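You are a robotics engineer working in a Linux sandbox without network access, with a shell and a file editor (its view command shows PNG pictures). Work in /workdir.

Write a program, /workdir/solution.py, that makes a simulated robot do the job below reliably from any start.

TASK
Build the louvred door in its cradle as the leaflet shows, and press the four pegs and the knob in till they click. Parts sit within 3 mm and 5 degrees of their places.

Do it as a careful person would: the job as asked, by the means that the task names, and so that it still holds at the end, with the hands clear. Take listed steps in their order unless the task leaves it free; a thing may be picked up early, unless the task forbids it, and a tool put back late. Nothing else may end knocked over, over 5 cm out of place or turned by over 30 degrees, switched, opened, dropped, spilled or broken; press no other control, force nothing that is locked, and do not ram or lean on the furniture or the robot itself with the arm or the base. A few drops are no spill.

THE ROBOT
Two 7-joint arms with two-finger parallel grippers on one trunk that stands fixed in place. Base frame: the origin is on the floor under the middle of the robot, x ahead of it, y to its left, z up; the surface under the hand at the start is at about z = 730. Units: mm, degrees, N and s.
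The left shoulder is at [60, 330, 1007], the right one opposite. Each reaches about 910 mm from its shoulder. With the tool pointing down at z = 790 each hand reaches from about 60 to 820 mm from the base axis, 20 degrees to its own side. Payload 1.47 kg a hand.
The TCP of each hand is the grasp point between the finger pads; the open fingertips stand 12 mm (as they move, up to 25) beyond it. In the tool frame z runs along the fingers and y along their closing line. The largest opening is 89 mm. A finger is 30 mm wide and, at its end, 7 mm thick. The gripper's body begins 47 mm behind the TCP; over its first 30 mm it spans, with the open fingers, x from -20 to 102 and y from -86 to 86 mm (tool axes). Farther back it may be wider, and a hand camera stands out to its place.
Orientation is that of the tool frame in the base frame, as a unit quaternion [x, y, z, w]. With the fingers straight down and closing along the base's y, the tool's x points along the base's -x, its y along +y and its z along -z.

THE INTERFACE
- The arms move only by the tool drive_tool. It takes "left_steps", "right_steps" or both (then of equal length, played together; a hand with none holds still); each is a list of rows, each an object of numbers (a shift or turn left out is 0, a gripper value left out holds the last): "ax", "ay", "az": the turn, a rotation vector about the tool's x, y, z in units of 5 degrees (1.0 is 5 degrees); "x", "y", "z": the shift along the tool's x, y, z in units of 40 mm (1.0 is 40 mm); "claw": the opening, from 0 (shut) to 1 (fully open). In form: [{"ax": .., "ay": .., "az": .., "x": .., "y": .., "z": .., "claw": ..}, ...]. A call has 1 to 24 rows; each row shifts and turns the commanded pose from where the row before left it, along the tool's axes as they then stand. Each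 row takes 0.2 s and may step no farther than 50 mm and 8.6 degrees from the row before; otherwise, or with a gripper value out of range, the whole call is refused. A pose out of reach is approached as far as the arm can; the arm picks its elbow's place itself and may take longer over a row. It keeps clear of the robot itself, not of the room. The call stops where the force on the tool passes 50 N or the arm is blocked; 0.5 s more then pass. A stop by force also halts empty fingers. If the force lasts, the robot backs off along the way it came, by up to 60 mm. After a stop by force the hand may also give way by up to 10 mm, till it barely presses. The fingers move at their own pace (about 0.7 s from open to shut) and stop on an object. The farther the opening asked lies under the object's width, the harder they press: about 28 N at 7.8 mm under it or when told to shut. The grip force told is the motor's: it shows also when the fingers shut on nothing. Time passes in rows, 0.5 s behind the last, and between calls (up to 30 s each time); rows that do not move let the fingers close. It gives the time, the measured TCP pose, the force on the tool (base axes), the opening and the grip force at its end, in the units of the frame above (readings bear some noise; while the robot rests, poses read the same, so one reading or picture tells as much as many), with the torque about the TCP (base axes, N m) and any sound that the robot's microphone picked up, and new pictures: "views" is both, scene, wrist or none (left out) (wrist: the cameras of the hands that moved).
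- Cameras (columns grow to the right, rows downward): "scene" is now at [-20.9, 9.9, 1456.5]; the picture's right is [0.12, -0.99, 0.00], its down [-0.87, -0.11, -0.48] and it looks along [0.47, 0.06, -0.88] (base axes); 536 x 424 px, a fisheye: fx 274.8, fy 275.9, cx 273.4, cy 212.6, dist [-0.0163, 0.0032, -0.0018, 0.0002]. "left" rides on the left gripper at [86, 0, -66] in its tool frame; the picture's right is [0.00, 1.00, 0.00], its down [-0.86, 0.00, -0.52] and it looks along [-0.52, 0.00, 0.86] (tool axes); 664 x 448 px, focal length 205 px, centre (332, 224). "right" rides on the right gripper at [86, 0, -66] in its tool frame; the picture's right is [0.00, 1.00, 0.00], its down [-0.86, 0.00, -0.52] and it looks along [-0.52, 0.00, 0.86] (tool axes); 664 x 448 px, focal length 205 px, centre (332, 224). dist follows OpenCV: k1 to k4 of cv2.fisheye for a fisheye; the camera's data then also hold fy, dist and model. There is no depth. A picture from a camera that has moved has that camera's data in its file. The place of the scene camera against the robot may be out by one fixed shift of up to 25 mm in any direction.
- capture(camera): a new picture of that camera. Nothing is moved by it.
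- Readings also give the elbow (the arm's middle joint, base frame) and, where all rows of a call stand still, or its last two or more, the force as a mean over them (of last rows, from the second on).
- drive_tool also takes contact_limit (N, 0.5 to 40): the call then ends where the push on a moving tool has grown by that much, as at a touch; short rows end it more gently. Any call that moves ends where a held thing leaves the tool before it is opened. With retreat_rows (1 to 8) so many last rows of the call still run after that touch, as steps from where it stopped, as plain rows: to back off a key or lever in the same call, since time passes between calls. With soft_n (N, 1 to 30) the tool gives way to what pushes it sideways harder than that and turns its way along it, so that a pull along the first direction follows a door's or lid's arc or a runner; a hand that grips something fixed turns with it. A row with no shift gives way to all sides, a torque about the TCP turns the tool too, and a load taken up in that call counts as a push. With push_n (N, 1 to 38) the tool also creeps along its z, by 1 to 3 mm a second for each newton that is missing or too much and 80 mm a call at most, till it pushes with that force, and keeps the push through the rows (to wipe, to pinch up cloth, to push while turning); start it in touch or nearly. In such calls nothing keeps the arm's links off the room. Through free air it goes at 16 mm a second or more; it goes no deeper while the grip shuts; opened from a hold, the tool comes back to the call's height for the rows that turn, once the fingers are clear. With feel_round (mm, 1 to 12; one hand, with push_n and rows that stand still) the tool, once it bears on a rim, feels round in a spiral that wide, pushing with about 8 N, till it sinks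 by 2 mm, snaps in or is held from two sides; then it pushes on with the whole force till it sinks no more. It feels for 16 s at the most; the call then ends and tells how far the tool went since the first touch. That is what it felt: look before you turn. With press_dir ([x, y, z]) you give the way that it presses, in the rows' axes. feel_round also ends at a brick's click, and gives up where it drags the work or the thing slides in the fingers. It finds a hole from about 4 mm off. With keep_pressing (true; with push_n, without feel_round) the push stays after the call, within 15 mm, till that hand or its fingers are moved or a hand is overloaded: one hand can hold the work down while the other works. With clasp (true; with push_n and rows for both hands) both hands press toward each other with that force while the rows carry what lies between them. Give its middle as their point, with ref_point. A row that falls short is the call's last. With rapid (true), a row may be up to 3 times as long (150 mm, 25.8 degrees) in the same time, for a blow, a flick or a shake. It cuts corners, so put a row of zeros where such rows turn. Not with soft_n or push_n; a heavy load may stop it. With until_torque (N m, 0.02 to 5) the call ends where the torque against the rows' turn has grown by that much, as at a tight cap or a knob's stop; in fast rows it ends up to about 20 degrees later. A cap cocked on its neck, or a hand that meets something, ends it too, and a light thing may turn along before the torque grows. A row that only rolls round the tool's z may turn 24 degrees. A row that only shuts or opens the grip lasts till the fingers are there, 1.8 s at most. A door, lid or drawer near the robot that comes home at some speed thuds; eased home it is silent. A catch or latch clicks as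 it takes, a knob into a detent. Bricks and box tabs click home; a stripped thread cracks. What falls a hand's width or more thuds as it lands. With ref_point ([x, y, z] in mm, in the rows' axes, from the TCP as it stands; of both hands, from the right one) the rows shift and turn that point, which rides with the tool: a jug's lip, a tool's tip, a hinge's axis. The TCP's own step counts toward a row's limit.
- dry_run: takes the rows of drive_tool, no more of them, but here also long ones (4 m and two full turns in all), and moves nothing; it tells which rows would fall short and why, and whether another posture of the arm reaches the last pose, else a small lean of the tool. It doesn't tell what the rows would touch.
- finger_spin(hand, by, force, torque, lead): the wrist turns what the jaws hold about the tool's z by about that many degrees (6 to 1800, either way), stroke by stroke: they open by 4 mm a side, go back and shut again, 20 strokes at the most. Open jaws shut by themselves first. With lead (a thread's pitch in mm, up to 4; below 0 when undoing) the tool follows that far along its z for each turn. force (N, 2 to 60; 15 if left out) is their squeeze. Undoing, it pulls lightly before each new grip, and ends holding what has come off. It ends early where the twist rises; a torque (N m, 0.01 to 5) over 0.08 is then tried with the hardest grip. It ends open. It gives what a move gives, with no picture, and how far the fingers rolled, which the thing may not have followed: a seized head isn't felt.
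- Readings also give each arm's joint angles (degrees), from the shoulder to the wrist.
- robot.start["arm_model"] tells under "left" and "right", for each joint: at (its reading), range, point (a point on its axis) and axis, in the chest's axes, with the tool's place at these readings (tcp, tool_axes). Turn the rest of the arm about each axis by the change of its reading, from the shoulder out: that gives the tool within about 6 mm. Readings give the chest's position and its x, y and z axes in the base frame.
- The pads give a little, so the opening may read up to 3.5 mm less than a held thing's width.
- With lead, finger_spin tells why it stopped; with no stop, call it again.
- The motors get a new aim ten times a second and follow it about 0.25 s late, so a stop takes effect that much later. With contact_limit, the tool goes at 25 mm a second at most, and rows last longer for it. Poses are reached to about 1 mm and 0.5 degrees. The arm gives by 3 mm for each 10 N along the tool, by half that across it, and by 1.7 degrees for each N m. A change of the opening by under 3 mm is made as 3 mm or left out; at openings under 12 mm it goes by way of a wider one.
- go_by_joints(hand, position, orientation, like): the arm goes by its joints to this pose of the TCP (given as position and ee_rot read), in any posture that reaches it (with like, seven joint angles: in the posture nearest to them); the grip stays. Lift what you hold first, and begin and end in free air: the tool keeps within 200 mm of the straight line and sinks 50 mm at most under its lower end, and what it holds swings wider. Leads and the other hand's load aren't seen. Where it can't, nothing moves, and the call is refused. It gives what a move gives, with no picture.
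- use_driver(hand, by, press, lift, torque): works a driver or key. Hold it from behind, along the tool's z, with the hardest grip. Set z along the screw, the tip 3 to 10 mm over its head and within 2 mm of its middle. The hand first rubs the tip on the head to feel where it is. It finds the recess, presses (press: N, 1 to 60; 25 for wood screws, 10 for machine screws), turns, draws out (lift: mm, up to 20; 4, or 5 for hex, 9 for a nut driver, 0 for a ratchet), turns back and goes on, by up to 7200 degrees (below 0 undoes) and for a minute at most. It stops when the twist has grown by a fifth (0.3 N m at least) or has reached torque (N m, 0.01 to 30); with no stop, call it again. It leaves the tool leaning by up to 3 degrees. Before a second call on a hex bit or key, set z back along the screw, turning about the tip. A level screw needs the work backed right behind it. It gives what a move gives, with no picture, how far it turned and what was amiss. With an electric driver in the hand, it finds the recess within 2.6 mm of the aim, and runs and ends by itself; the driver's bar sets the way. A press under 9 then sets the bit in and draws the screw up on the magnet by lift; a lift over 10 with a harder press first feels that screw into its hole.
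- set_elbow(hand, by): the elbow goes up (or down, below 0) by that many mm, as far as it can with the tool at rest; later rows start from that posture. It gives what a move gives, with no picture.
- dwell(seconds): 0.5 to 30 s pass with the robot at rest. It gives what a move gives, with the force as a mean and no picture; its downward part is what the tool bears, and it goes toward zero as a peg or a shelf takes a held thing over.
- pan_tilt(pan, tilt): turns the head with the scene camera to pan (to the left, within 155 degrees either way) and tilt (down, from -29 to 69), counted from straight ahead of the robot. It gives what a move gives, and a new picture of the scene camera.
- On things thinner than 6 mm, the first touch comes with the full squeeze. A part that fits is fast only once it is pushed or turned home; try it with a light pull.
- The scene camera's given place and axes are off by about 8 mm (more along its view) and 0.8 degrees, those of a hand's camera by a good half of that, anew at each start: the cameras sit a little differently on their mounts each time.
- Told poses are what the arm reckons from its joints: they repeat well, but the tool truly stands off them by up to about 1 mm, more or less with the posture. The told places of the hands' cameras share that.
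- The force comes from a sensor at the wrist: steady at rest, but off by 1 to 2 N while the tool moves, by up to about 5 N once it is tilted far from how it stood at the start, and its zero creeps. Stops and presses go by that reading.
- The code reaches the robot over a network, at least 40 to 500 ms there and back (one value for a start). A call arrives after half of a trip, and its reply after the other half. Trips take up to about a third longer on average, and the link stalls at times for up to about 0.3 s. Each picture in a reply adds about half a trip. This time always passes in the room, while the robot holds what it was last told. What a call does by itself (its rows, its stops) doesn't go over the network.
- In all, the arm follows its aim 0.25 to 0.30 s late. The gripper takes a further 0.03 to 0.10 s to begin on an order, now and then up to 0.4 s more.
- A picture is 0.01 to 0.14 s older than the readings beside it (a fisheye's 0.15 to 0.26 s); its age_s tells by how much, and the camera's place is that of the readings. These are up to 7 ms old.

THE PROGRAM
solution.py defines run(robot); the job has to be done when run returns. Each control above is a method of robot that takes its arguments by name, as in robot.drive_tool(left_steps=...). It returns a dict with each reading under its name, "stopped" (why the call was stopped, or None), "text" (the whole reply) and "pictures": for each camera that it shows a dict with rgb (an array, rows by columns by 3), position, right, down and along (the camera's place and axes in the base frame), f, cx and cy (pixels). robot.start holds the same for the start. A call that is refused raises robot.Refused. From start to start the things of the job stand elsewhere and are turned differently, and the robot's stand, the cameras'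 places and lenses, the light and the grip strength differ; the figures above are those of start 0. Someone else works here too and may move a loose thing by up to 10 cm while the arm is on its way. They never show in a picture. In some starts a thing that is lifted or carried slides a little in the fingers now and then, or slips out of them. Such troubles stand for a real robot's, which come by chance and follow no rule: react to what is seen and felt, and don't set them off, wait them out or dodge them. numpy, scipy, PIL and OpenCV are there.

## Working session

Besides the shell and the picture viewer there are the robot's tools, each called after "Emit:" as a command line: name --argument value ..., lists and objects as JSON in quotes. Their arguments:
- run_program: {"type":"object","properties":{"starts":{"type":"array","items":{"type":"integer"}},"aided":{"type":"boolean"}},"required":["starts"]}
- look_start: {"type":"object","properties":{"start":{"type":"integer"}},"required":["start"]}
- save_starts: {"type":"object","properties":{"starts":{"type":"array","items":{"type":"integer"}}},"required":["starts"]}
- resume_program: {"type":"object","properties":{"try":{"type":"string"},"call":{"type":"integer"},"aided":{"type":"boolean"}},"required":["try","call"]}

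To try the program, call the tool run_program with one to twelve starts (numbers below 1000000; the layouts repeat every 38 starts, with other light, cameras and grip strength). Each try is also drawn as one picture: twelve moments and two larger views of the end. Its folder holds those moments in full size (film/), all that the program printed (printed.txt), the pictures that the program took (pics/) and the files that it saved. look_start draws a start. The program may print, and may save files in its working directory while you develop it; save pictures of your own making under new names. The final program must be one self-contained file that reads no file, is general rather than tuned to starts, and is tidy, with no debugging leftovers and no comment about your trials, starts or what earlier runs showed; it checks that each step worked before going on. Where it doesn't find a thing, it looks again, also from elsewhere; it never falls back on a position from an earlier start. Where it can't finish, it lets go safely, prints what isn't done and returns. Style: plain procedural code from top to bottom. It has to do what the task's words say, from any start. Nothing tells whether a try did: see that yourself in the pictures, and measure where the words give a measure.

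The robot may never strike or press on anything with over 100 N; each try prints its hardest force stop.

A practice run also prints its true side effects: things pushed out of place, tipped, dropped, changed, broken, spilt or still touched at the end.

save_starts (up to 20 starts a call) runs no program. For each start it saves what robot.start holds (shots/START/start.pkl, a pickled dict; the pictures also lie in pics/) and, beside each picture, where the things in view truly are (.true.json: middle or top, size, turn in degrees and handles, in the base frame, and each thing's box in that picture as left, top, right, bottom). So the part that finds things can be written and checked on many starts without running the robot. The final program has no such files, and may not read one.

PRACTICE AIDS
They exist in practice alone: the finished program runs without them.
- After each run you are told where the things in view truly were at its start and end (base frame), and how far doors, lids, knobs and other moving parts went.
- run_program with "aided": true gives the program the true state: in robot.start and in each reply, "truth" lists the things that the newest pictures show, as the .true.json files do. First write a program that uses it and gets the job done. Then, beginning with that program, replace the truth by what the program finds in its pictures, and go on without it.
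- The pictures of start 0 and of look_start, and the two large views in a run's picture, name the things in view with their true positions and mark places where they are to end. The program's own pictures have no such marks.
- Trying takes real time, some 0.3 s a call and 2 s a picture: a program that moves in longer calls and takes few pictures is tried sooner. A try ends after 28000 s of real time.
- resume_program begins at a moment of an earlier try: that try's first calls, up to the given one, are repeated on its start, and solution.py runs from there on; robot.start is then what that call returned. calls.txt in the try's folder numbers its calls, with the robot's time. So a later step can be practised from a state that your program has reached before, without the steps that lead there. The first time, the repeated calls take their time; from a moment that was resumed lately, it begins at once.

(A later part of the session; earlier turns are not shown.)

```bash
cd /workdir; cat src/10_head* src/60_move*
```

```text
"""Builds the louvred door in its cradle: hinge stile, rails, slats, knob stile, four pegs, knob.

The hand cameras find every part by fitting edge models to their pictures. Grasps and arm paths are
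searched against a box model of the bench, and each part is looked at again once it is let go.
Lengths are mm, angles degrees, poses 4 x 4 matrices in the base frame.
"""
import itertools
from contextlib import suppress

import cv2
import numpy as np
from scipy.sparse.csgraph import dijkstra
from scipy.spatial import cKDTree
from scipy.spatial.transform import Rotation

HANDS = ('left', 'right')
TABLE = 730.0
BENCH = np.array([[150., -620, 722], [900, 700, 1050]])     # the space in which parts are looked for
X, Y, Z = np.eye(3)

THINGS = []     # the known things: kind and pose, with grip while held and seat once built in
CLUTTER = []    # boxes around things that are no part of the job
MOUNT = {}      # hand -> camera pose in the tool frame
GREY = {}       # hand -> the bench's colour in that camera
ARM = {}        # hand -> kinematic model
GRASPS = {}     # kind of part -> the ways to hold it
STATE = {}      # the robot and its last readings
RANDOM = np.random.default_rng(0)


class Trouble(Exception):
    """A step did not go as planned."""


# ---------------------------------------------------------------- geometry

def turn(vector):
    vector = np.asarray(vector, float)
    return Rotation.from_rotvec(vector.reshape(-1, 3), degrees=True).as_matrix().reshape(vector.shape + (3,))


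def turn_of(R):
    return Rotation.from_matrix(R).as_rotvec(degrees=True)


def frame(R=np.eye(3), p=(0, 0, 0)):
    R, p = np.asarray(R, float), np.asarray(p, float)
    T = np.zeros(np.broadcast_shapes(R.shape[:-2], p.shape[:-1]) + (4, 4))
    T[..., :3, :3], T[..., :3, 3], T[..., 3, 3] = R, p, 1
    return T


def shift(vector):
    return frame(p=vector)


def spin(vector):
    return frame(turn(vector))


def twist(six):
    return frame(turn(six[..., 3:]), six[..., :3])


def inverse(T):
    R = np.swapaxes(T[..., :3, :3], -1, -2)
    return frame(R, -(R @ T[..., :3, 3:])[..., 0])


def apply(T, points):
    return points @ np.swapaxes(T[..., :3, :3], -1, -2) + T[..., None, :3, 3]


def norm(v):
    return np.linalg.norm(v, axis=-1)


def unit(v):
    return v / np.maximum(norm(v), 1e-9)[..., None]


def heading(T):
    return np.degrees(np.arctan2(T[..., 1, 0], T[..., 0, 0]))


def pointing(yaw, pitch=0):
    """A tool that points down, turned by yaw and with its fingers swung forward by pitch."""
    return turn(yaw * Z) @ turn((180 - pitch) * Y)


# ---------------------------------------------------------------- moving and looking

def command(name, **arguments):
    """Gives the robot an order and keeps its readings. A held part follows the hand."""
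    reply = STATE['readings'] = getattr(STATE['robot'], name)(**arguments)
    for part in held():
        part['pose'] = tool_pose(part['hand']) @ part['grip']
        if reading(part['hand'], 'grip_width') < max(1, part['width'] - 6):
            del part['grip']
            raise Trouble(f"the {part['kind']} slipped out")
    return reply


def glide(hand, goal, step=25, limit=None, **options):
    """Moves the tool straight to a pose, with a limit only till it is pushed back that hard. Tells how far it fell short."""
    relative = inverse(tool_pose(hand)) @ goal
    way, rotation = relative[:3, 3], turn_of(relative[:3, :3])
    count = int(min(24, 1 + max(norm(way) / step, norm(rotation) / 5)))
    shifts = way @ turn(np.arange(count)[:, None] * rotation / count)
    rows = [dict(zip(('x', 'y', 'z', 'ax', 'ay', 'az'), (np.r_[s / 40, rotation / 5] / count).tolist())) for s in shifts]
    command('drive_tool', **{hand + '_steps': rows}, **({'contact_limit': limit} if limit else {}), **options)
    return norm(reading(hand, 'position') - goal[:3, 3])


def glide_freely(hand, goal, step=25, limit=None):
    if glide(hand, goal, step, limit) > 7:
        raise Trouble('the hand was held up')


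def withdraw(hand, aside=0 * Z):
    glide(hand, shift(aside) @ backed(tool_pose(hand), HOVER), 12)


def set_opening(hand, width):
    return command('drive_tool', **{hand + '_steps': [{'claw': min(1, float(width) / 89)}]})


def travel(hand, posture):
    """Takes an arm to a posture round all that is known, once the other arm is out of the way."""
    if STATE.get('working') == other(hand):
        park()
    STATE['working'], refused = hand, []
    route = list(find_path(hand, posture, refused))
    while route:
        q = route.pop(0)
        goal = forward(hand, q[None])[0][0]
        try:
            command('go_by_joints', hand=hand, position=goal[:3, 3].tolist(), like=q.tolist(),
                    orientation=Rotation.from_matrix(goal[:3, :3]).as_quat().tolist())
        except STATE['robot'].Refused as refusal:
            refused.append(np.array([reading(hand, 'joint angles'), q]))
            if len(refused) > 14:
                raise Trouble('the arm found no way') from refusal
            route = list(find_path(hand, posture, refused))
            continue
        if norm(reading(hand, 'position') - goal[:3, 3]) > 10:
            raise Trouble('the arm was held up')


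def travel_to_any(hand, tools):
    """Takes the tool to whichever of these poses is easiest to reach."""
    q, cost = postures(hand, tools[:, None])
    if not np.isfinite(cost).any():
        raise Trouble('out of reach')
    travel(hand, q[(cost + abs(q - reading(hand, 'joint angles')).max(1) / 100).argmin()])


def park():
    hand = STATE.get('working')
    if hand:
        side = 1 if hand == 'left' else -1
        travel_to_any(hand, frame(pointing(60 * side), (300, 480 * side, 1130))[None])
        STATE['working'] = None


def look(hand):
    reply = command('drive_tool', **{hand + '_steps': [{}]}, views='wrist')
    return make_view(hand, reply['pictures'][hand], reply)


# Where each hand's camera stands to see the whole bench: x, y and the tool's yaw.
LOOKOUTS = {'left': ((300, 330, 25), (300, 130, 25), (450, 130, 25), (450, 330, 25), (430, 120, 90), (560, 200, 160)),
            'right': ((280, -240, -25), (280, -20, -25), (470, -20, -25), (470, -240, -25), (400, 0, -90), (560, -100, -160))}


def look_over_bench(scatter):
    """Pictures of the whole bench, taken from above all that may stand on it."""
    views, CLUTTER[:] = [], [((200, -700, TABLE), (1000, 700, 975))]
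    for hand in HANDS:
        set_opening(hand, 0)
        for x, y, yaw in LOOKOUTS[hand]:
            place = np.array([x, y, 1100]) + RANDOM.uniform(-scatter, scatter, 3) * (1, 1, 0)
            travel_to_any(hand, (frame(pointing(yaw, -15), place) @ shift(-CAMERA[:3, 3]))[None])
            views.append(look(hand))
    return views


def look_closely(points, height):
    """Pictures from straight above each of these points, by the hand on their side, as low as is safe."""
    hand, views = HANDS[int(points[:, 1].mean() < 100)], []
    set_opening(hand, 0)
    for point in points:
        for rise in (0, 50, 100, 200):
            place = point * (1, 1, 0) + (height + rise) * Z
            tools = frame([pointing(yaw, -10) for yaw in range(0, 360, 45)], place) @ shift(-CAMERA[:3, 3])
            tools = tools[clearance(hand_solids(tools, 0), joined([hard_solids(), clutter_solids()])).min(1) > 19]
            if len(tools) and np.isfinite(postures(hand, tools[:, None])[1]).any():
                with suppress(Trouble):
                    travel_to_any(hand, tools)
                    views.append(look(hand))
                    break
    return views


# ---------------------------------------------------------------- keeping track of things

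def built():
    return [t for t in THINGS if 'seat' in t]


def loose(kind):
    return [t for t in all_of(kind) if 'seat' not in t]


def level_door():
    """Sets the cradle flat on the bench and what is built into its seats."""
    cradle = the('cradle')
    cradle['pose'] = upright(cradle['pose'], TABLE)
    for part in built():
        part['pose'] = cradle['pose'] @ part['seat']


def door_freedoms(shifts=2):
    parts = [t for t in built() if 'home' in t]
    play = [freedom([t], 0.25, 0.08) if 'stile' in t['kind'] else freedom([t], 0.5, 0.6) for t in parts]
    return [freedom([the('cradle')] + parts, shifts, 0.25)] + play


def fit_door_from(views, pose):
    """Fits the cradle and what is in it, beginning at this pose. Tells how well the pictures bear that out."""
    the('cradle')['pose'] = pose
    level_door()
    fit(views, door_freedoms())
    hits, total = np.sum([agreement(views, t) for t in [the('cradle')] + [t for t in built() if 'home' in t]], axis=0)
    return hits / (total + 5)


def fit_door(views):
    """Fits the cradle where it was, or where the pictures show it much better after a nudge."""
    before = the('cradle')['pose']
    value = fit_door_from(views, before)
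    if value < 0.65:
        poses = before @ twist(np.array(list(itertools.product(range(-8, 9, 2), range(-12, 13, 2), [0], [0], [0], range(-2, 3)))))
        if fit_door_from(views, poses[pose_scores(views, 'cradle', poses, 300, False).argmax()]) < value + 0.08:
            fit_door_from(views, before)


def fit_all(views, calibrate=False):
    door, others = door_freedoms(), without(the('cradle'), *built(), *all_of('rack'))
    free = door + [freedom([t], (5, 5, 0.7), (0.05, 0.05, 2) if t['kind'] in FIXTURES else 2) for t in others]
    fingers = [freedom(sum(map(fingers_in, views), []), 1e-3, 1e-3)] if calibrate else []
    fit(views, free + fingers, calibrate=calibrate)


def find_fixtures(views, calibration=None):
    """Keeps the cradle and blocks where the pictures still show them, and looks for them otherwise."""
    for kind in FIXTURES:
        door = built() * (kind == 'cradle')
        for fixture in all_of(kind):
            if kind == 'cradle':
                fit_door(views)
            else:
                fit(views, [freedom([fixture], (5, 5, 0.1), (0.02, 0.02, 3))])
            if support(views, fixture) < 0.55:
                THINGS[:] = without(fixture)
        THINGS[:] = without(*door)
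        search(views, kind, 1 - len(all_of(kind)), 0.3)
        THINGS.extend(door)
        if not all_of(kind):
            raise Trouble(f'the {kind} was not found')
        level_door()
        if calibration:
            fit_all(calibration, calibrate=True)


def find_parts(views, kinds):
    for kind in kinds:
        if kind in STORES and len(all_of(kind)) < COUNTS[kind]:
            take_stock(views, [kind])
        search(views, kind, COUNTS[kind] - len(all_of(kind)), 0.42)
    for stile in loose('hinge stile') + loose('knob stile'):
        if stile['pose'][:3, 0] @ the('cradle')['pose'][:3, 0] < 0:
            stile['pose'] = stile['pose'] @ spin(180 * Z)


def survey():
    """Finds everything anew. The first time it also finds how the cameras sit."""
    park()
    views, first = look_over_bench(0 if not THINGS else 30), not GREY
    THINGS[:] = [t for t in THINGS if 'seat' in t or t['kind'] in FIXTURES + ('rack',)]
    if first:
        start = STATE['robot'].start
        opened = [make_view(hand, start['pictures'][hand], start) for hand in HANDS]
        calibrate_on_fingers(opened + views[::3])
        for view in views:
            mask_hand(view)
    find_fixtures(views, first and views + opened)
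    if first:
        measure_grey(views)
    take_stock(views, STORES)
    if first:
        fit_all(views + opened, calibrate=True)
    find_parts(views, COUNTS)
    stiles = loose('hinge stile') + loose('knob stile')
    if len(stiles) == 2 and not all_of('rack'):
        THINGS.append(dict(kind='rack', pose=upright((stiles[0]['pose'] + stiles[1]['pose']) / 2, TABLE)))
    map_clutter(views)
    STATE['looked closely'] = False


def survey_closely(kind):
    """Looks for small parts from close by: round their block, and then farther afield while none is found."""
    ring = np.array([(x, y * side, 0) for x, side in ((-1, 1), (1, -1)) for y in (1, 0, -1)])
    block, cradle = the('rail block')['pose'], the('cradle')['pose']
    for number, points in enumerate((apply(block, ring * (95, 120, 0)), apply(cradle, ring * (45, 150, 0) - 130 * X),
                                     apply(block, ring * (45, 170, 0) + 220 * X), apply(cradle, ring * (45, 150, 0) - 260 * X))):
        views = look_closely(points + RANDOM.uniform(-12, 12, points.shape), TABLE + 200)
        if not number:
            THINGS[:] = without(*loose('peg'), *loose('knob'))
            for fixture in FIXTURES[1:]:
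                fit(views, [freedom([the(fixture)], (8, 8, 0.1), (0.02, 0.02, 5))], (12, 8, 5, 3))
        level_door()
        fit_all(views)
        find_parts(views, ('knob', 'peg'))
        if loose(kind):
            break
    clear_clutter(loose('peg') + loose('knob'))
    STATE['looked closely'] = True
```

```bash
cd /workdir; sed -n 1,110p src/20_models*; cat dev/lib.py
```

```text
# ---------------------------------------------------------------- the parts
# An edge is (start, end, normal of one face, normal of the other); a box is (low corner, high corner).

def centred(x, y, z0, z1):
    return (-x / 2, -y / 2, z0), (x / 2, y / 2, z1)


def box_edges(box):
    box, edges = np.array(box, float), []
    for k, side_i, side_j in itertools.product(range(3), (0, 1), (0, 1)):
        i, j = (k + 1) % 3, (k + 2) % 3
        ends = box.copy()
        ends[:, i], ends[:, j] = box[side_i, i], box[side_j, j]
        edges.append([*ends, np.eye(3)[i] * (2 * side_i - 1), np.eye(3)[j] * (2 * side_j - 1)])
    return edges


def outline(corners, normal):
    return [[corners[i - 1], corners[i], normal, normal] for i in range(len(corners))]


def slot_rim(T, width, length):
    corners = np.array([[1, 1, 0], [1, -1, 0], [-1, -1, 0], [-1, 1, 0]]) * (width / 2, length / 2, 0)
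    return outline(apply(T, corners), T[:3, 2])


def round_rim(centre, normal, radius):
    spokes = turn(np.arange(16)[:, None] * 22.5 * normal) @ np.roll(normal, 1)
    return outline(centre + 1.01 * radius * spokes, normal)


def end_rim(radius, z, normal):
    return [[a, b, normal, unit((a + b) * (1, 1, 0))] for a, b, _, _ in round_rim(z * Z, Z, radius)]


def barrel_edges(r0, z0, r1, z1):
    spokes = turn(np.arange(16)[:, None] * 22.5 * Z) @ X
    lean = (r0 - r1) / (z1 - z0) * Z
    return [[r0 * s + z0 * Z, r1 * s + z1 * Z] + [unit(turn(side * Z) @ s + lean) for side in (11.25, -11.25)] for s in spokes]


def shape(boxes, edges, flips=(), step=3.0, is_round=False):
    """Samples the edges and lists the turns that leave the shape as it is. The samples of one edge err together."""
    edges = np.array(edges, float)
    length = norm(edges[:, 1] - edges[:, 0])
    counts = np.maximum(np.where(length < 5, 1, 3), length // step).astype(int)
    weights = 1 / (0.1 + 0.02 * counts * np.where(length < 5, 16, 1))
    index = np.repeat(np.arange(len(edges)), counts)
    along = np.concatenate([(np.arange(c) + 0.8) / (c + 0.6) for c in counts])[:, None]
    start, end, face1, face2 = edges[index].transpose(1, 0, 2)
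    bend = np.sum(face1 * face2, axis=1)
    boxes = np.array(boxes, float)
    return dict(boxes=boxes, edges=edges, points=start + along * (end - start), tangent=unit(end - start), weight=weights[index],
                faces=np.stack([face1, face2], 1), smooth=(bend > 0.8) & (bend < 0.99), round=is_round,
                cores=np.concatenate([boxes * (x, y, 1) for x, y in ((0.9, 0.4), (0.7, 0.7), (0.4, 0.9))]) if is_round else boxes,
                flips=np.array([np.eye(4)] + [spin(180 * axis) for axis in flips]))


def stile_shape(side):
    """A stile with its slots on top (side 1) or underneath (side -1), and its holes toward -x."""
    box = centred(28, 340, -17, 17)
    edges = box_edges(box)
    for y, slant, width, length in [(y, SLANT, 6, 30) for y in SLAT_Y] + [(y, 0, 10.4, 28.4) for y in RAIL_Y]:
        edges += slot_rim(frame(turn(slant * Z), (0, y, 17 * side)) @ spin(90 * (1 - side) * Y), width, length)
    for y in RAIL_Y:
        edges += round_rim(np.array([-14, y, 5 * side]), -X, 4.2)
    if side < 0:
        edges += round_rim(np.array([-14, 0, KNOB_Z]), -X, 4.7)
    return shape([box], edges)


def rail_shape():
    boxes = [centred(28, 40, -60, 60), centred(10, 28, 60, 84), centred(10, 28, -84, -60)]
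    edges = sum(map(box_edges, boxes), [])
    for side, z in itertools.product((-1, 1), (-72, 72)):
        edges += round_rim(np.array([5 * side, 0, z]), side * X, 4.2)
    return shape(boxes, edges, flips=(X, Y, Z), step=2.5)


def turned_shape(point, taper, *steps):
    """A round part from widening steps of (radius, z0, z1), tapered to a point of that radius. Its edges look rounded."""
    radius, z0, _ = steps[0]
    edges = barrel_edges(point, z0 + 0.3, radius - 0.3, z0 + taper) + end_rim(point, z0 + 0.3, -Z)
    for k, (radius, z0, z1) in enumerate(steps):
        edges += barrel_edges(radius - 0.25, z0 + (1 if k else taper), radius - 0.25, z1) + end_rim(radius - 0.3, z0 + 0.4, -Z) * (k > 0)
    edges += end_rim(radius - 0.35, z1 - 0.3, Z)
    return shape([centred(2 * r, 2 * r, z0, z1) for r, z0, z1 in steps], edges, step=1.5, is_round=True)


def cradle_shape():
    base, trough = ((-45, -190, 0), (85, 190, 16.3)), ((-30, -185, 16.3), (34, 185, 61.3))
    posts = [((16, y - 12, 61.3), (34, y + 12, 229.3)) for y in (-158, 158)]
    walls = [((-30, -185, 16), (34, 185, 50)), ((-30, -185, 50), (-14.3, 185, 61)), ((14.3, -185, 50), (34, 185, 61)),
             ((-15, -185, 50), (15, -170.5, 61)), ((-15, 170.5, 50), (15, 185, 61))]
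    edges = sum(map(box_edges, [base, trough] + posts), []) + slot_rim(shift(61.3 * Z), 28.6, 340.8)
    return shape([base] + walls + posts, edges)


def slat_block_shape():
    box = centred(200, 176, 0, 23.5)
    return shape([box], box_edges(box), flips=(Z,))


def rail_block_shape():
    box = centred(120, 190, 0, 30)
    edges = box_edges(box)
    for y in (-40, 40):
        edges += slot_rim(shift((35, y, 30)), 11, 29)
# loads the source parts into this namespace, for offline work
import glob, pickle, time, sys, os
for _f in sorted(glob.glob('/workdir/src/*.py')): exec(compile(open(_f).read(), _f, 'exec'))
np.set_printoptions(precision=2, suppress=True, linewidth=200)
def six(T): return np.r_[T[:3, 3], Rotation.from_matrix(T[:3, :3]).as_rotvec(degrees=True)]
def old_views(path):
    for h in HANDS: MOUNT[h] = CAMERA.copy()
    L = pickle.load(open(path, 'rb'))
    return [make_view(h, p, r) for h, r, p in L], L
def draw(view, things=None, sc=2, col=(0, 255, 0), mask=True, gain=1):
    things = THINGS if things is None else things
    rgb = (255 * (view['rgb'] / 255) ** (1 / gain)).astype(np.uint8)
    im = cv2.resize(rgb[..., ::-1], None, fx=sc, fy=sc, interpolation=cv2.INTER_CUBIC)
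    if mask:
        m = cv2.resize(view['free'].astype(np.uint8), None, fx=sc, fy=sc, interpolation=cv2.INTER_NEAREST)
        im[cv2.morphologyEx(m, cv2.MORPH_GRADIENT, np.ones((2, 2), np.uint8)) > 0] = (255, 0, 255)
    if things:
        for t, c in zip(things, visible(view, things)):
            for q in project(view, apply(t['pose'], SHAPES[t['kind']]['points'][c])):
                x, y = np.round((q + 0.5) * sc - 0.5).astype(int); im[y:y + 1 + (sc > 2), x:x + 1 + (sc > 2)] = col
    return im
def sheet(ims, nc, path='viz/a.png', rot=True):
    ims = [np.ascontiguousarray(i[::-1, ::-1]) if rot else i for i in ims]
    h = max(i.shape[0] for i in ims); w = max(i.shape[1] for i in ims)
    ims = [cv2.copyMakeBorder(i, 0, h - i.shape[0], 0, w - i.shape[1], cv2.BORDER_CONSTANT) for i in ims]
    while len(ims) % nc: ims.append(np.zeros_like(ims[0]))
    cv2.imwrite(path, np.vstack([np.hstack(ims[i:i + nc]) for i in range(0, len(ims), nc)]))
STARTS = (0, 1, 6, 7, 15, 17, 18, 19, 23, 30, 33, 35)
def survey_views(s):
    views, L = old_views(f'runs/009_start{s}/log.pkl'); st = pickle.load(open(f'shots/{s}/start.pkl', 'rb'))
    return views, [make_view(h, st['pictures'][h], st) for h in HANDS], L
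def mounts(): return [np.r_[MOUNT[h][:3,3]-CAMERA[:3,3],six(inverse(CAMERA)@MOUNT[h])[3:]] for h in HANDS]
def edge_index(model):
    e = model['edges']; out = []; P = model['points']
    step = 1.5 if (model['round'] or model is SHAPES['finger']) else None
    for st in (3.0, 2.5, 1.5, 2.0):
        ln = norm(e[:, 1] - e[:, 0]); c = np.maximum(np.where(ln < 5, 1, 3), ln // st).astype(int)
        if c.sum() == len(P): return np.repeat(np.arange(len(e)), c)
def edge_obs(views, thing, acc, key=None, reach=2.5):
    model = SHAPES[thing['kind']]; idx = edge_index(model)
    for v in views:
        c = visible(v, [thing])[0]
        if len(c) < 3: continue
        points, across, offset, weight = match_edges(v, thing, c, reach); C = camera(v)
        local = (points - C[:3, 3]) @ C[:3, :3]
        pull = np.c_[across, -np.sum(across * local[:, :2], 1) / local[:, 2]] * v['f'] / local[:, 2:] @ C[:3, :3].T @ thing['pose'][:3, :3]
        acc.setdefault(key or thing['kind'], []).append(np.c_[idx[c], pull, offset, weight])
def edge_report(acc, key, kind=None, minlen=5, minn=30):
    A = np.concatenate(acc[key]); model = SHAPES[kind or key]
    for k, e in enumerate(model['edges']):
        a = A[A[:, 0] == k]
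        if len(a) < minn or norm(e[1] - e[0]) < minlen: continue
        x = np.zeros(3)
        for sc in (2, 1, .5, .4, .4):
            w = a[:, 5] / (1 + ((a[:, 4] - a[:, 1:4] @ x) / sc) ** 2)
            H = a[:, 1:4].T @ (w[:, None] * a[:, 1:4]); x = np.linalg.solve(H + 0.004 * np.trace(H) * np.eye(3) + 1e-9 * np.eye(3), a[:, 1:4].T @ (w * a[:, 4]))
        r = a[:, 4] - a[:, 1:4] @ x; ev = np.linalg.eigvalsh(H)
        print(key, ' '.join(f'{a_:g}' if abs(a_ - b_) < .01 else f'{a_:.0f}..{b_:.0f}' for a_, b_ in zip(e[0].round(1), e[1].round(1))), 'off', x.round(1), f'n={len(a)} sup={np.mean(np.sqrt(a[:,5])*(abs(r)<.8)):.2f} c={ev[1]/max(ev[2],1e-9):.2f}')
def truth_things(T):
    out = {}
    for i, t in enumerate(T):
        k = {'louvre slat': 'slat', 'tenoned rail': 'rail', 'walnut peg': 'peg'}.get(t['name'], t['name'])
        if 'stile' in k: out[k] = dict(kind=k, pose=frame(turn(((t['yaw'] + 180) % 180 - 90) * Z), t['centre']))
        elif t['tilt'] == 0: out[f'{k} {i}'] = dict(kind=k, pose=frame(turn((t['yaw'] + 90) * Z), t['centre']))
    return out

def compare(T):
    out = []; used = set()
    for t in T:
        k = {'louvre slat': 'slat', 'tenoned rail': 'rail', 'walnut peg': 'peg'}.get(t['name'], t['name'])
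        c = [(norm(x['pose'][:3, 3] - t['centre']), i) for i, x in enumerate(THINGS) if x['kind'] == k]
        d, i = min(c) if c else (999, -1)
        if d < 8: used.add(i)
        if d > 2.2: out.append(f"{k}{t['centre']}t{t['tilt']} d={d:.1f}")
    return out, [(x['kind'], x['pose'][:3, 3].round().tolist(), round(float(x['pose'][2, 2]), 1), round(float(x.get('merit', 0)), 2)) for i, x in enumerate(THINGS) if i not in used and x['kind'] in COLOURS and x['kind'] != 'knob']
def world(s):
    views, op, L = survey_views(s); m, g, T = pickle.load(open(f'dev/w{s}.pkl', 'rb')); MOUNT.update(m); GREY.update(g); THINGS[:] = T
    [mask_hand(v) for v in views]; return views, L
def crop(view, thing, half=70, sc=2, **kw):
    im = draw(view, [thing], sc=sc, **kw); c = (project(view, thing['pose'][:3, 3]) * sc).astype(int); h = half * sc
    im = cv2.copyMakeBorder(im, h, h, h, h, cv2.BORDER_CONSTANT); c = np.clip(c, 0, np.array(im.shape[1::-1]) - 2 * h)
    return im[c[1]:c[1] + 2 * h, c[0]:c[0] + 2 * h]
def topmap(sc=0.6, view=None):
    im = np.zeros((int(780 * sc), int(1340 * sc), 3), np.uint8)
    px = lambda p: np.stack([(710 - p[..., 1]) * sc, (920 - p[..., 0]) * sc], -1).astype(np.int32)
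    for lo, hi in sorted(CLUTTER, key=lambda b: b[1][2]):
        c = cv2.applyColorMap(np.uint8([[np.clip((hi[2] - 730) / 250 * 255, 0, 255)]]), cv2.COLORMAP_JET)[0, 0].tolist()
        cv2.rectangle(im, px(np.array(lo)).tolist(), px(np.array(hi)).tolist(), c, -1)
    for F, h in zip(*solids_of(THINGS)):
        cv2.polylines(im, [cv2.convexHull(px(apply(F, np.array(list(itertools.product((-1, 1), repeat=3))) * h)))], True, (255, 255, 255), 1)
    return im
def load_log(run):
    out = []
    with open(glob.glob(f'runs/{run}*/log.pkl')[0], 'rb') as f:
        while True:
            try: out.append(pickle.load(f))
            except Exception: return out
def entry(L, n): return min(L, key=lambda e: abs(e['n'] - n))
def restore(e):
    import copy
    MOUNT.update(e['mount']); GREY.update(e['grey']); THINGS[:] = copy.deepcopy(e['things'])
    rgb = cv2.imdecode(e['png'], 1)
    v = dict(hand=e['hand'], tool=e['tool'].copy(), rgb=rgb, image=cv2.GaussianBlur(rgb.astype(np.float32), (0, 0), 0.6), f=e['f'], centre=e['centre'], width=e['width'])
    mask_hand(v); STATE['readings'] = {e['hand'] + '_position': e['told'][:3, 3], e['hand'] + '_ee_rot': Rotation.from_matrix(e['told'][:3, :3]).as_quat(), e['hand'] + '_grip_width': e['width']}
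    globals()['look'] = lambda hand: v
    return v
def zoom(view, point, half=60, sc=5, things=None, gain=1.2):
    im = draw(view, things, sc=sc, mask=False, gain=gain); c = (project(view, point) * sc).astype(int); h = half * sc
    im = cv2.copyMakeBorder(im, h, h, h, h, cv2.BORDER_CONSTANT); c = np.clip(c, 0, np.array(im.shape[1::-1]) - 2 * h)
    return im[c[1]:c[1] + 2 * h, c[0]:c[0] + 2 * h]
```

```bash
cd /workdir; awk 'NR>=345 && NR<=378' runs/046_start63/cmd.txt | cut -c1-260; echo; awk 'NR>=352 && NR<=384' runs/046_start68/cmd.txt | cut -c1-260
```

```text
345 628 dr l (344.4 353.2 820.8) w28.1 f(-0.9 -0.2 -2.1)  
346 630 go l (403.6 333.7 918.6) w28.1 f(-1.2 -0.2 -2.1)  
347 631 go l (496.7 258.2 1011.9) w28.1 f(-0.6 -0.4 -2.0)  
348 632 dr l (496.4 258.5 1011.8) w28.1 f(-0.9 0.0 -1.9)  
349 635 dr l (518.3 258.0 1015.6) w28.1 f(-0.8 -0.2 -1.9) 6 
350 636 dr l (518.3 258.1 1015.1) w28.1 f(-0.9 -0.1 -1.8)  
351 638 dr l (542.5 259.4 1012.4) w28.1 f(-0.9 -0.1 -2.1) 6 
352 639 dr l (542.5 259.4 1012.6) w28.1 f(-1.0 -0.3 -1.9)  
353 642 dr l (543.7 258.4 991.0) w28.1 f(-0.9 0.2 -2.1) 5 
354 643 dr l (543.5 259.0 988.8) w28.1 f(-0.7 -0.3 -2.2) 5 
355 644 dr l (543.1 259.3 990.9) w28.1 f(-1.1 0.0 -2.2) 5 
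356 645 dr l (543.3 258.9 988.4) w28.1 f(-1.0 -0.2 -2.1) 5 
357 647 dr l (543.0 259.0 986.0) w28.1 f(-1.4 -0.1 -1.8) 9 stopped in row 6 (left hand): the force on the too
358 652 dr l (541.5 258.9 977.1) w28.1 f(-1.1 0.2 -1.4)  stopped in row 3 (left hand): it sank and bears ag
359 653 dr l (542.6 259.1 991.9) w28.1 f(-0.9 0.5 -3.0)  
360 654 dr l (542.2 258.4 1012.9) w28.1 f(-1.1 0.1 -1.8)  
361 657 dr l (496.8 258.1 1011.4) w28.1 f(-1.0 0.1 -2.0) 6 
362 658 dr l (496.7 258.3 1010.9) w28.1 f(-0.9 -0.1 -1.9)  
363 660 dr l (519.1 258.3 1014.3) w28.1 f(-1.3 0.1 -2.0) 6 
364 662 dr l (519.0 258.0 1014.5) w28.1 f(-1.1 0.2 -2.2)  
365 664 dr l (542.2 259.0 1012.3) w28.1 f(-1.1 -0.1 -1.9) 6 
366 665 dr l (542.1 259.1 1011.8) w28.1 f(-1.2 -0.1 -2.2)  
367 668 dr l (541.5 258.2 991.6) w28.1 f(-1.1 0.0 -1.8) 5 
368 669 dr l (541.6 258.1 988.0) w28.1 f(-1.2 -0.1 -1.9) 5 
369 670 dr l (541.1 259.3 990.6) w28.1 f(-1.1 0.1 -2.4) 5 
370 671 dr l (541.5 258.0 988.4) w28.1 f(-1.0 -0.2 -2.1) 5 
371 675 dr l (542.1 257.5 960.3) w28.1 f(-2.1 0.2 3.2) 9 
372 676 dr l (542.0 257.4 960.5) w33.5 f(-0.9 -0.1 0.0)  
373 679 dr l (541.7 256.7 1018.1) w33.5 f(-1.0 -0.1 -0.3)  
374 680 dr l (541.7 256.6 1018.3) w33.5 f(-1.4 -0.1 -0.3)  
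375 686 go l (300.2 480.2 1130.5) w33.5 f(-0.9 0.2 -0.4)  
376 687 dr l (300.2 480.1 1130.5) w0.0 f(-1.0 0.1 -0.1)  
377 689 go l (377.5 360.8 1013.9) w0.0 f(-0.9 0.2 0.0)  
378 690 dr l (377.4 361.1 1014.1) w0.0 f(-1.0 0.0 0.1)  

352 588 go l (366.7 344.4 865.8) w27.9 f(-0.2 -0.2 -2.1)  
353 590 go l (500.6 259.4 1012.8) w27.9 f(-0.1 -0.2 -2.1)  
354 590 dr l (500.6 259.5 1013.1) w27.9 f(-0.2 -0.1 -2.1)  
355 592 dr l (522.5 260.1 1013.1) w27.9 f(-0.3 -0.2 -2.2) 6 
356 593 dr l (522.6 259.9 1012.9) w27.9 f(-0.3 -0.2 -2.3)  
357 596 dr l (545.7 260.9 1012.1) w27.9 f(0.1 0.0 -2.3) 6 
358 597 dr l (545.7 260.7 1012.4) w27.9 f(-0.1 0.0 -2.4)  
359 599 dr l (546.1 259.5 991.3) w27.9 f(-0.2 -0.3 -2.3) 5 
360 600 dr l (546.1 259.3 989.0) w27.9 f(-0.2 -0.2 -2.3) 5 
361 602 dr l (546.2 259.3 985.5) w27.9 f(-0.4 -0.2 -2.1) 9 stopped in row 6 (left hand): the force on the too
362 607 dr l (545.9 259.7 978.1) w27.9 f(-0.8 0.3 0.4)  stopped in row 3 (left hand): it sank and bears ag
363 608 dr l (545.6 260.1 991.0) w27.9 f(0.0 0.0 -3.5)  
364 609 dr l (545.9 259.4 1013.3) w27.9 f(-0.1 -0.3 -2.2)  
365 612 dr l (500.6 259.5 1013.4) w27.9 f(-0.2 -0.2 -2.6) 6 
366 613 dr l (500.9 259.6 1013.3) w27.9 f(-0.1 0.0 -2.4)  
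367 615 dr l (522.7 258.8 1013.9) w27.9 f(-0.3 0.2 -2.4) 6 
368 616 dr l (522.4 259.1 1013.8) w27.9 f(-0.4 0.1 -2.6)  
369 618 dr l (546.2 260.8 1013.9) w27.9 f(-0.2 -0.2 -2.5) 6 
370 619 dr l (546.0 260.6 1013.8) w27.9 f(-0.2 -0.2 -2.4)  
371 622 dr l (546.2 259.6 991.3) w27.9 f(-0.3 -0.1 -2.3) 5 
372 622 dr l (546.3 259.5 989.6) w27.9 f(-0.1 -0.3 -2.1) 5 
373 624 dr l (544.9 259.2 992.3) w27.9 f(-0.4 -0.3 -2.1) 5 
374 624 dr l (546.3 259.8 987.7) w27.9 f(-0.1 -0.1 -2.2) 5 
375 628 dr l (546.4 259.1 971.6) w27.9 f(-0.7 0.3 0.1) 9 stopped in row 13 (left hand): the force on the to
376 645 dr l (538.1 255.1 967.5) w27.9 f(0.6 0.4 7.3)  
377 646 dr l (536.9 257.1 986.7) w27.9 f(-0.1 -0.1 -2.3)  
378 648 dr l (537.1 256.6 1012.5) w27.9 f(-0.3 -0.2 -2.6)  
379 650 dr l (500.2 259.5 1013.5) w27.9 f(-0.5 -0.2 -2.3) 6 
380 651 dr l (500.2 259.2 1013.2) w27.9 f(-0.3 -0.3 -2.3)  
381 653 dr l (520.5 258.1 1014.6) w27.9 f(-0.5 -0.3 -2.1) 6 
382 654 dr l (520.3 257.9 1014.3) w27.9 f(-0.7 -0.2 -2.3)  
383 656 go l (460.0 257.6 1044.6) w27.9 f(0.1 -0.2 -2.6)  
384 658 go l (367.0 344.1 820.3) w27.9 f(-0.4 -0.2 -2.4)  
```

```bash
cd /workdir; grep -E '^(357|358) ' runs/046_start63/cmd.txt; grep -E '^(361|362|375|376) ' runs/046_start68/cmd.txt; cat dev/v6.py; sed -n 110,150p src/20_models*; cat dev/tail.py
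```

```text
357 647 dr l (543.0 259.0 986.0) w28.1 f(-1.4 -0.1 -1.8) 9 stopped in row 6 (left hand): the force on the too
358 652 dr l (541.5 258.9 977.1) w28.1 f(-1.1 0.2 -1.4)  stopped in row 3 (left hand): it sank and bears ag
361 602 dr l (546.2 259.3 985.5) w27.9 f(-0.4 -0.2 -2.1) 9 stopped in row 6 (left hand): the force on the too
362 607 dr l (545.9 259.7 978.1) w27.9 f(-0.8 0.3 0.4)  stopped in row 3 (left hand): it sank and bears ag
375 628 dr l (546.4 259.1 971.6) w27.9 f(-0.7 0.3 0.1) 9 stopped in row 13 (left hand): the force on the to
376 645 dr l (538.1 255.1 967.5) w27.9 f(0.6 0.4 7.3)  
# python dev/v6.py RUN n1 n2 ... : whole pictures with the model (add 'p' for plain)
exec(open('dev/lib.py').read())
ims=[]
for a in sys.argv[1:]:
    if 'start' in a: L=load_log(a); continue
    e=entry(L,int(a.rstrip('p'))); v=restore(e); print(e['n'],e['tag'],e['hand']); ims.append(draw(v,[] if 'p' in a else None,sc=1,mask=False,gain=1.2))
sheet(ims,min(len(ims),2))
        edges += slot_rim(shift((35, y, 30)), 11, 29)
    for y in (-38, 0, 38, 76):
        edges += round_rim(np.array([-35, y, 30]), Z, 4.5)
    return shape([box], edges)


def rack_shape():
    boxes = [centred(120, 180, 0, 5)] + [((-60, y - 10, 0), (60, y + 10, 16)) for y in (-100, 100)]
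    return shape(boxes + [((-6, y - 6, 16), (6, y + 6, 40)) for y in (-100, 100)], sum(map(box_edges, boxes), []))


def finger_shape():
    """What the camera sees of a finger, from the middle of its pad's end."""
    pad, plate = ((-14.6, 0.25, -38), (14.6, 1.5, -2.1)), ((-15, 1.5, -22), (15, 6.1, -2.1))
    rib = (-8, 6, -35), (8, 12.9, -12.7)
    edges = [e for e in box_edges(pad) if e[0][1] == e[1][1] < 1 and e[1][2] > -10]
    edges += [e for e in box_edges(plate) + box_edges(rib) if e[1][1] > 6 and e[1][2] > -15]
    return shape([pad, plate, rib], edges, step=1.5)


SLANT = 35
SLAT_Y = 28 * np.arange(-4, 5)
RAIL_Y = (-150, 150)
KNOB_Z = 4
SHAPES = {
    'cradle': cradle_shape(), 'slat block': slat_block_shape(), 'rail block': rail_block_shape(),
    'hinge stile': stile_shape(1), 'knob stile': stile_shape(-1), 'rail': rail_shape(),
    'slat': shape([centred(6, 30, -72.5, 72.5)], box_edges(centred(5.2, 29.6, -72.4, 72.4)), flips=(X, Y, Z), step=2.5),
    'rack': rack_shape(), 'finger': finger_shape(),
    'peg': turned_shape(2.3, 6, (4, -21, 1), (6, 1, 21)),
    'knob': turned_shape(3, 4, (4.5, -16.5, -6.5), (7, -6.5, 0.5), (12.2, 0.5, 16.4)),
}
FIXTURES = ('cradle', 'rail block', 'slat block')
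COUNTS = {'hinge stile': 1, 'knob stile': 1, 'rail': 2, 'slat': 9, 'peg': 4, 'knob': 1}

# Colours against the grey bench, as redness, warmth and brightness (see tints), and their spread.
WOOD = (-0.03, 0.6, 0.1), (0.11, 0.25, 0.7)
COLOURS = {'hinge stile': WOOD, 'knob stile': WOOD, 'rail': WOOD, 'slat': ((0.02, 0.75, 0), (0.12, 0.3, 0.7)),
           'peg': ((0.1, 0.29, -0.7), (0.07, 0.15, 0.45)), 'knob': ((0, -0.04, 0.75), (0.08, 0.12, 0.3))}

# Where the parts are kept: block, and poses in the block's frame.


# ================= development logging
import pickle, copy, time, traceback, os
np.set_printoptions(precision=1, suppress=True, linewidth=200)
_cmd = open('cmd.txt', 'w'); _out = open('out.txt', 'w'); _log = open('log.pkl', 'wb'); D = dict(n=0, tag='', looks=0)
def note(*a, end=' '): _out.write(' '.join(map(str, a)) + end); _out.flush()
def print(*a): note('\n!!', *a, f"@{D['n']}", end='\n')
def fmt(v): return '(' + ' '.join(f'{x:.1f}' for x in np.ravel(v)) + ')'
def six(T): return np.r_[T[:3, 3], turn_of(T[:3, :3])]
def tilt_of(T): return f"{np.degrees(np.arccos(np.clip(-T[2,2],-1,1))):.0f}"
def _wrap(f):
    name = f.__name__[1:]; inner = globals()[name]
    globals()[name] = lambda *a, **k: f(inner, *a, **k)
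@_wrap
def _command(inner, name, **k):
    D['n'] += 1
    try: return inner(name, **k)
    except STATE['robot'].Refused as e: note(f"[refused@{D['n']}]"); _cmd.write(f"REF {k.get('hand')} {np.round(reading(k['hand'], 'joint angles')).tolist()} {np.round(k.get('like', 0)).tolist()} {e}\n"); raise
    finally:
        r = STATE['readings']; st = r.get('stopped')
        for l in r['text'].split('\n'):
            if 'heard' in l: note('<' + l[:40] + '>')
        if st and 'changed by as much' not in st and not k.get('feel_round'): note(f"[stop@{D['n']} {st[:60]}]")
        if k.get('feel_round'): note('<feel ' + (st or '')[30:60] + '>')
        h = k.get('hand') or ('left' if 'left_steps' in k else 'right'); _cmd.write(f"{D['n']} {r['clock']:.0f} {name[:2]} {h[0]} {fmt(r[h+'_position'])} w{r[h+'_grip_width']} f{fmt(r[h+'_force'])} {k.get('contact_limit','')} {(st or '')[:50]}\n"); _cmd.flush()
        if r.get('truth'): D['truth'] = r['truth']
@_wrap
def _look(inner, hand):
    v = inner(hand); D['view'] = v; D['looks'] += 1
    pickle.dump(dict(n=D['n'], tag=D['tag'], hand=hand, tool=v['tool'], width=v['width'], f=v['f'], centre=v['centre'], told=tool_pose(hand), png=cv2.imencode('.png', v['rgb'])[1],
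                     mount=dict(MOUNT), grey=dict(GREY), things=copy.deepcopy([{a: b for a, b in t.items() if a != 'views'} for t in THINGS]), truth=STATE['readings'].get('truth')), _log); _log.flush()
    return v
def stock(): return ' '.join(f"{k[:7]}:{len(all_of(k))}" for k in COUNTS if len(all_of(k)) != COUNTS[k])
@_wrap
def _survey(inner):
    D['tag'] = 'survey'; t = time.process_time(); inner(); note(f"survey t={STATE['readings']['clock']:.0f} cpu={time.process_time()-t:.0f} cradle{fmt(the('cradle')['pose'][:2,3])}", stock(), end='\n')
@_wrap
def _survey_closely(inner, kind):
    D['tag'] = 'close'; inner(kind); note('close', stock(), [int(100 * t.get('merit', 0)) for t in loose(kind)])
@_wrap
def _pick(inner, plan):
    p = plan['part']; D['tag'] = 'pick ' + p['kind']
    note(f"| {plan['hand'][0].upper()} c{plan['cost']:.0f} w{plan['width']:.0f} t{tilt_of(plan['pose']@plan['tool'])}>{tilt_of(plan['place'])}")
    r = inner(plan); D['tag'] = 'grip ' + p['kind']; note(f"g{reading(plan['hand'],'grip_width'):.1f}" if r else 'replan'); return r
@_wrap
def _lift(inner, part, unloaded):
    r = inner(part, unloaded)
    if not r: note('JAM')
    return r
@_wrap
def _check_part(inner, hand, part):
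    try: d = inner(hand, part); note(f"d{d:.1f}"); return d
    finally: note(f"m{100*merit([D['view']], part):.0f}@{D['n']}")
@_wrap
def _check_grip(inner, part, views, *a):
    g = part['grip']; inner(part, views, *a); P = shift(part['pads'])
    d = six(inverse(P) @ part['grip'] @ inverse(g) @ P)
    if abs(d).max() > 1.5: note('h' + fmt(d[[0, 2, 4]]) + f"@{D['n']}")
    m = support(views[-1:], part)
    if m < 0.4: note(f"s{100*m:.0f}@{D['n']}")
_ctl = open('ctl.txt', 'w')
def _where(part, berth):
    mouth, way = mouth_pose(berth, part['kind']); tip = SHAPES[part['kind']]['boxes'][..., 2].min() * Z
    rel = inverse(mouth) @ part['pose'] @ inverse(berth['turned']); e = apply(rel, tip[None])[0] - tip
    return fmt(e * (1, 1, -1)) + (fmt(six(rel)[3:]) if 'stile' in part['kind'] else '')
@_wrap
def _line_up(inner, part, berth, aside):
    n = D['n']; inner(part, berth, aside); _ctl.write(f"{part['kind'][:4]} {part['hand']} {D['n']-n} {aside} {_where(part, berth)}\n"); _ctl.flush()
@_wrap
def _tap(inner, part, berth, aside):
    D['tap'] = 1; r = inner(part, berth, aside); D['tap'] = 0
    note(('T' if r < 1.5 else 't') + _where(part, berth)); return r
@_wrap
def _advance(inner, part, berth, depth, step, limit):
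    if D.get('tap') == 2: note('~' + _where(part, berth))
    inner(part, berth, depth, step, limit)
    if D.get('tap'):
        D['tap'] = 2
        if 'stile' in part['kind'] and depth_in(part, berth) < berth['push'] - 1.5: note('~' + _where(part, berth))
@_wrap
def _feel_slide(inner, part, berth):
    g = part['grip']; inner(part, berth); note('felt' + fmt((part['grip'] - g)[[0, 2], 3]))
@_wrap
def _glide(inner, hand, goal, step=25, limit=None, **k):
    r = inner(hand, goal, step, limit, **k)
    if r > 3 and step != 2 and limit != 4: note(f"short{r:.0f}@{D['n']}")
    return r
@_wrap
def _check_seat(inner, part):
    D['tag'] = 'seat ' + part['kind']; inner(part)
@_wrap
def _seen_in_seat(inner, views, part):
    m = inner(views, part); note(f"m{100*m:.0f}@{D['n']}"); return m
@_wrap
def _shove(inner, thing, move, drag, hand, posture, start):
    note(f"| {'drag' if drag else 'shove'} {thing['kind'][:4]}{fmt(move[:2])}{hand[0]} t{tilt_of(start)}@{D['n']}"); p = thing['pose'][:3, 3]; inner(thing, move, drag, hand, posture, start); note(fmt((thing['pose'][:3, 3] - p)[:2]))
@_wrap
def _press_home(inner, part):
    note('| press'); inner(part)
@_wrap
def _set_opening(inner, hand, width):
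    r = inner(hand, width)
    if width == 0 and reading(hand, 'grip_width') > 44: note(f"{hand[0].upper()} t{tilt_of(tool_pose(hand))} w{reading(hand, 'grip_width'):.1f}/{reading(hand, 'finger_force'):.0f}")
    return r
@_wrap
def _do_step(inner, kind, seat, owner):
    k = [i for i, s in enumerate(STEPS) if s[1] is seat][0]
    pickle.dump((THINGS, CLUTTER, MOUNT, GREY, {a: b for a, b in STATE.items() if a != 'robot' and a != 'readings'}, ARM, k), open(f"state{D['n']}.pkl", 'wb'))
    note(f"{k} {kind[:7]}@{D['n']}")
    try: inner(kind, seat, owner)
    except Trouble:
        pickle.dump((THINGS, CLUTTER, MOUNT, GREY, {a: b for a, b in STATE.items() if a != 'robot' and a != 'readings'}, ARM, k), open(f"state{D['n']}t.pkl", 'wb')); raise
    note(f"t={STATE['readings']['clock']:.0f}", end='\n')
@_wrap
def _run(inner, robot):
    t = time.time()
    try:
        if RESUME:
            T, C, M, G, S, A, k = pickle.load(open(RESUME, 'rb')); THINGS[:] = T; CLUTTER[:] = C; MOUNT.update(M); GREY.update(G); STATE.update({'looked closely': False, **S}); ARM.update(A)
            for p in built(): p['home'] = True; p['seat'] = [s[1] for s in STEPS if np.allclose(s[1], p['seat'], atol=2)][0]
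            D['n'] = int(RESUME.split('state')[1][:-4]); STATE.update(robot=robot, readings=robot.start); work(STEPS[k:UPTO], None)
        else:
            del STEPS[UPTO:]; inner(robot)
    except Exception: note(traceback.format_exc()[-700:])
    note(f"end t={STATE['readings']['clock']:.0f} real={time.time()-t:.0f} cpu={time.process_time():.0f} looks={D['looks']}", end='\n')
```

```bash
cd /workdir; python dev/v6.py 046_start63 352 362 366
```

```text
352 grip knob stile left
362 grip knob stile left
366 grip knob stile left
```

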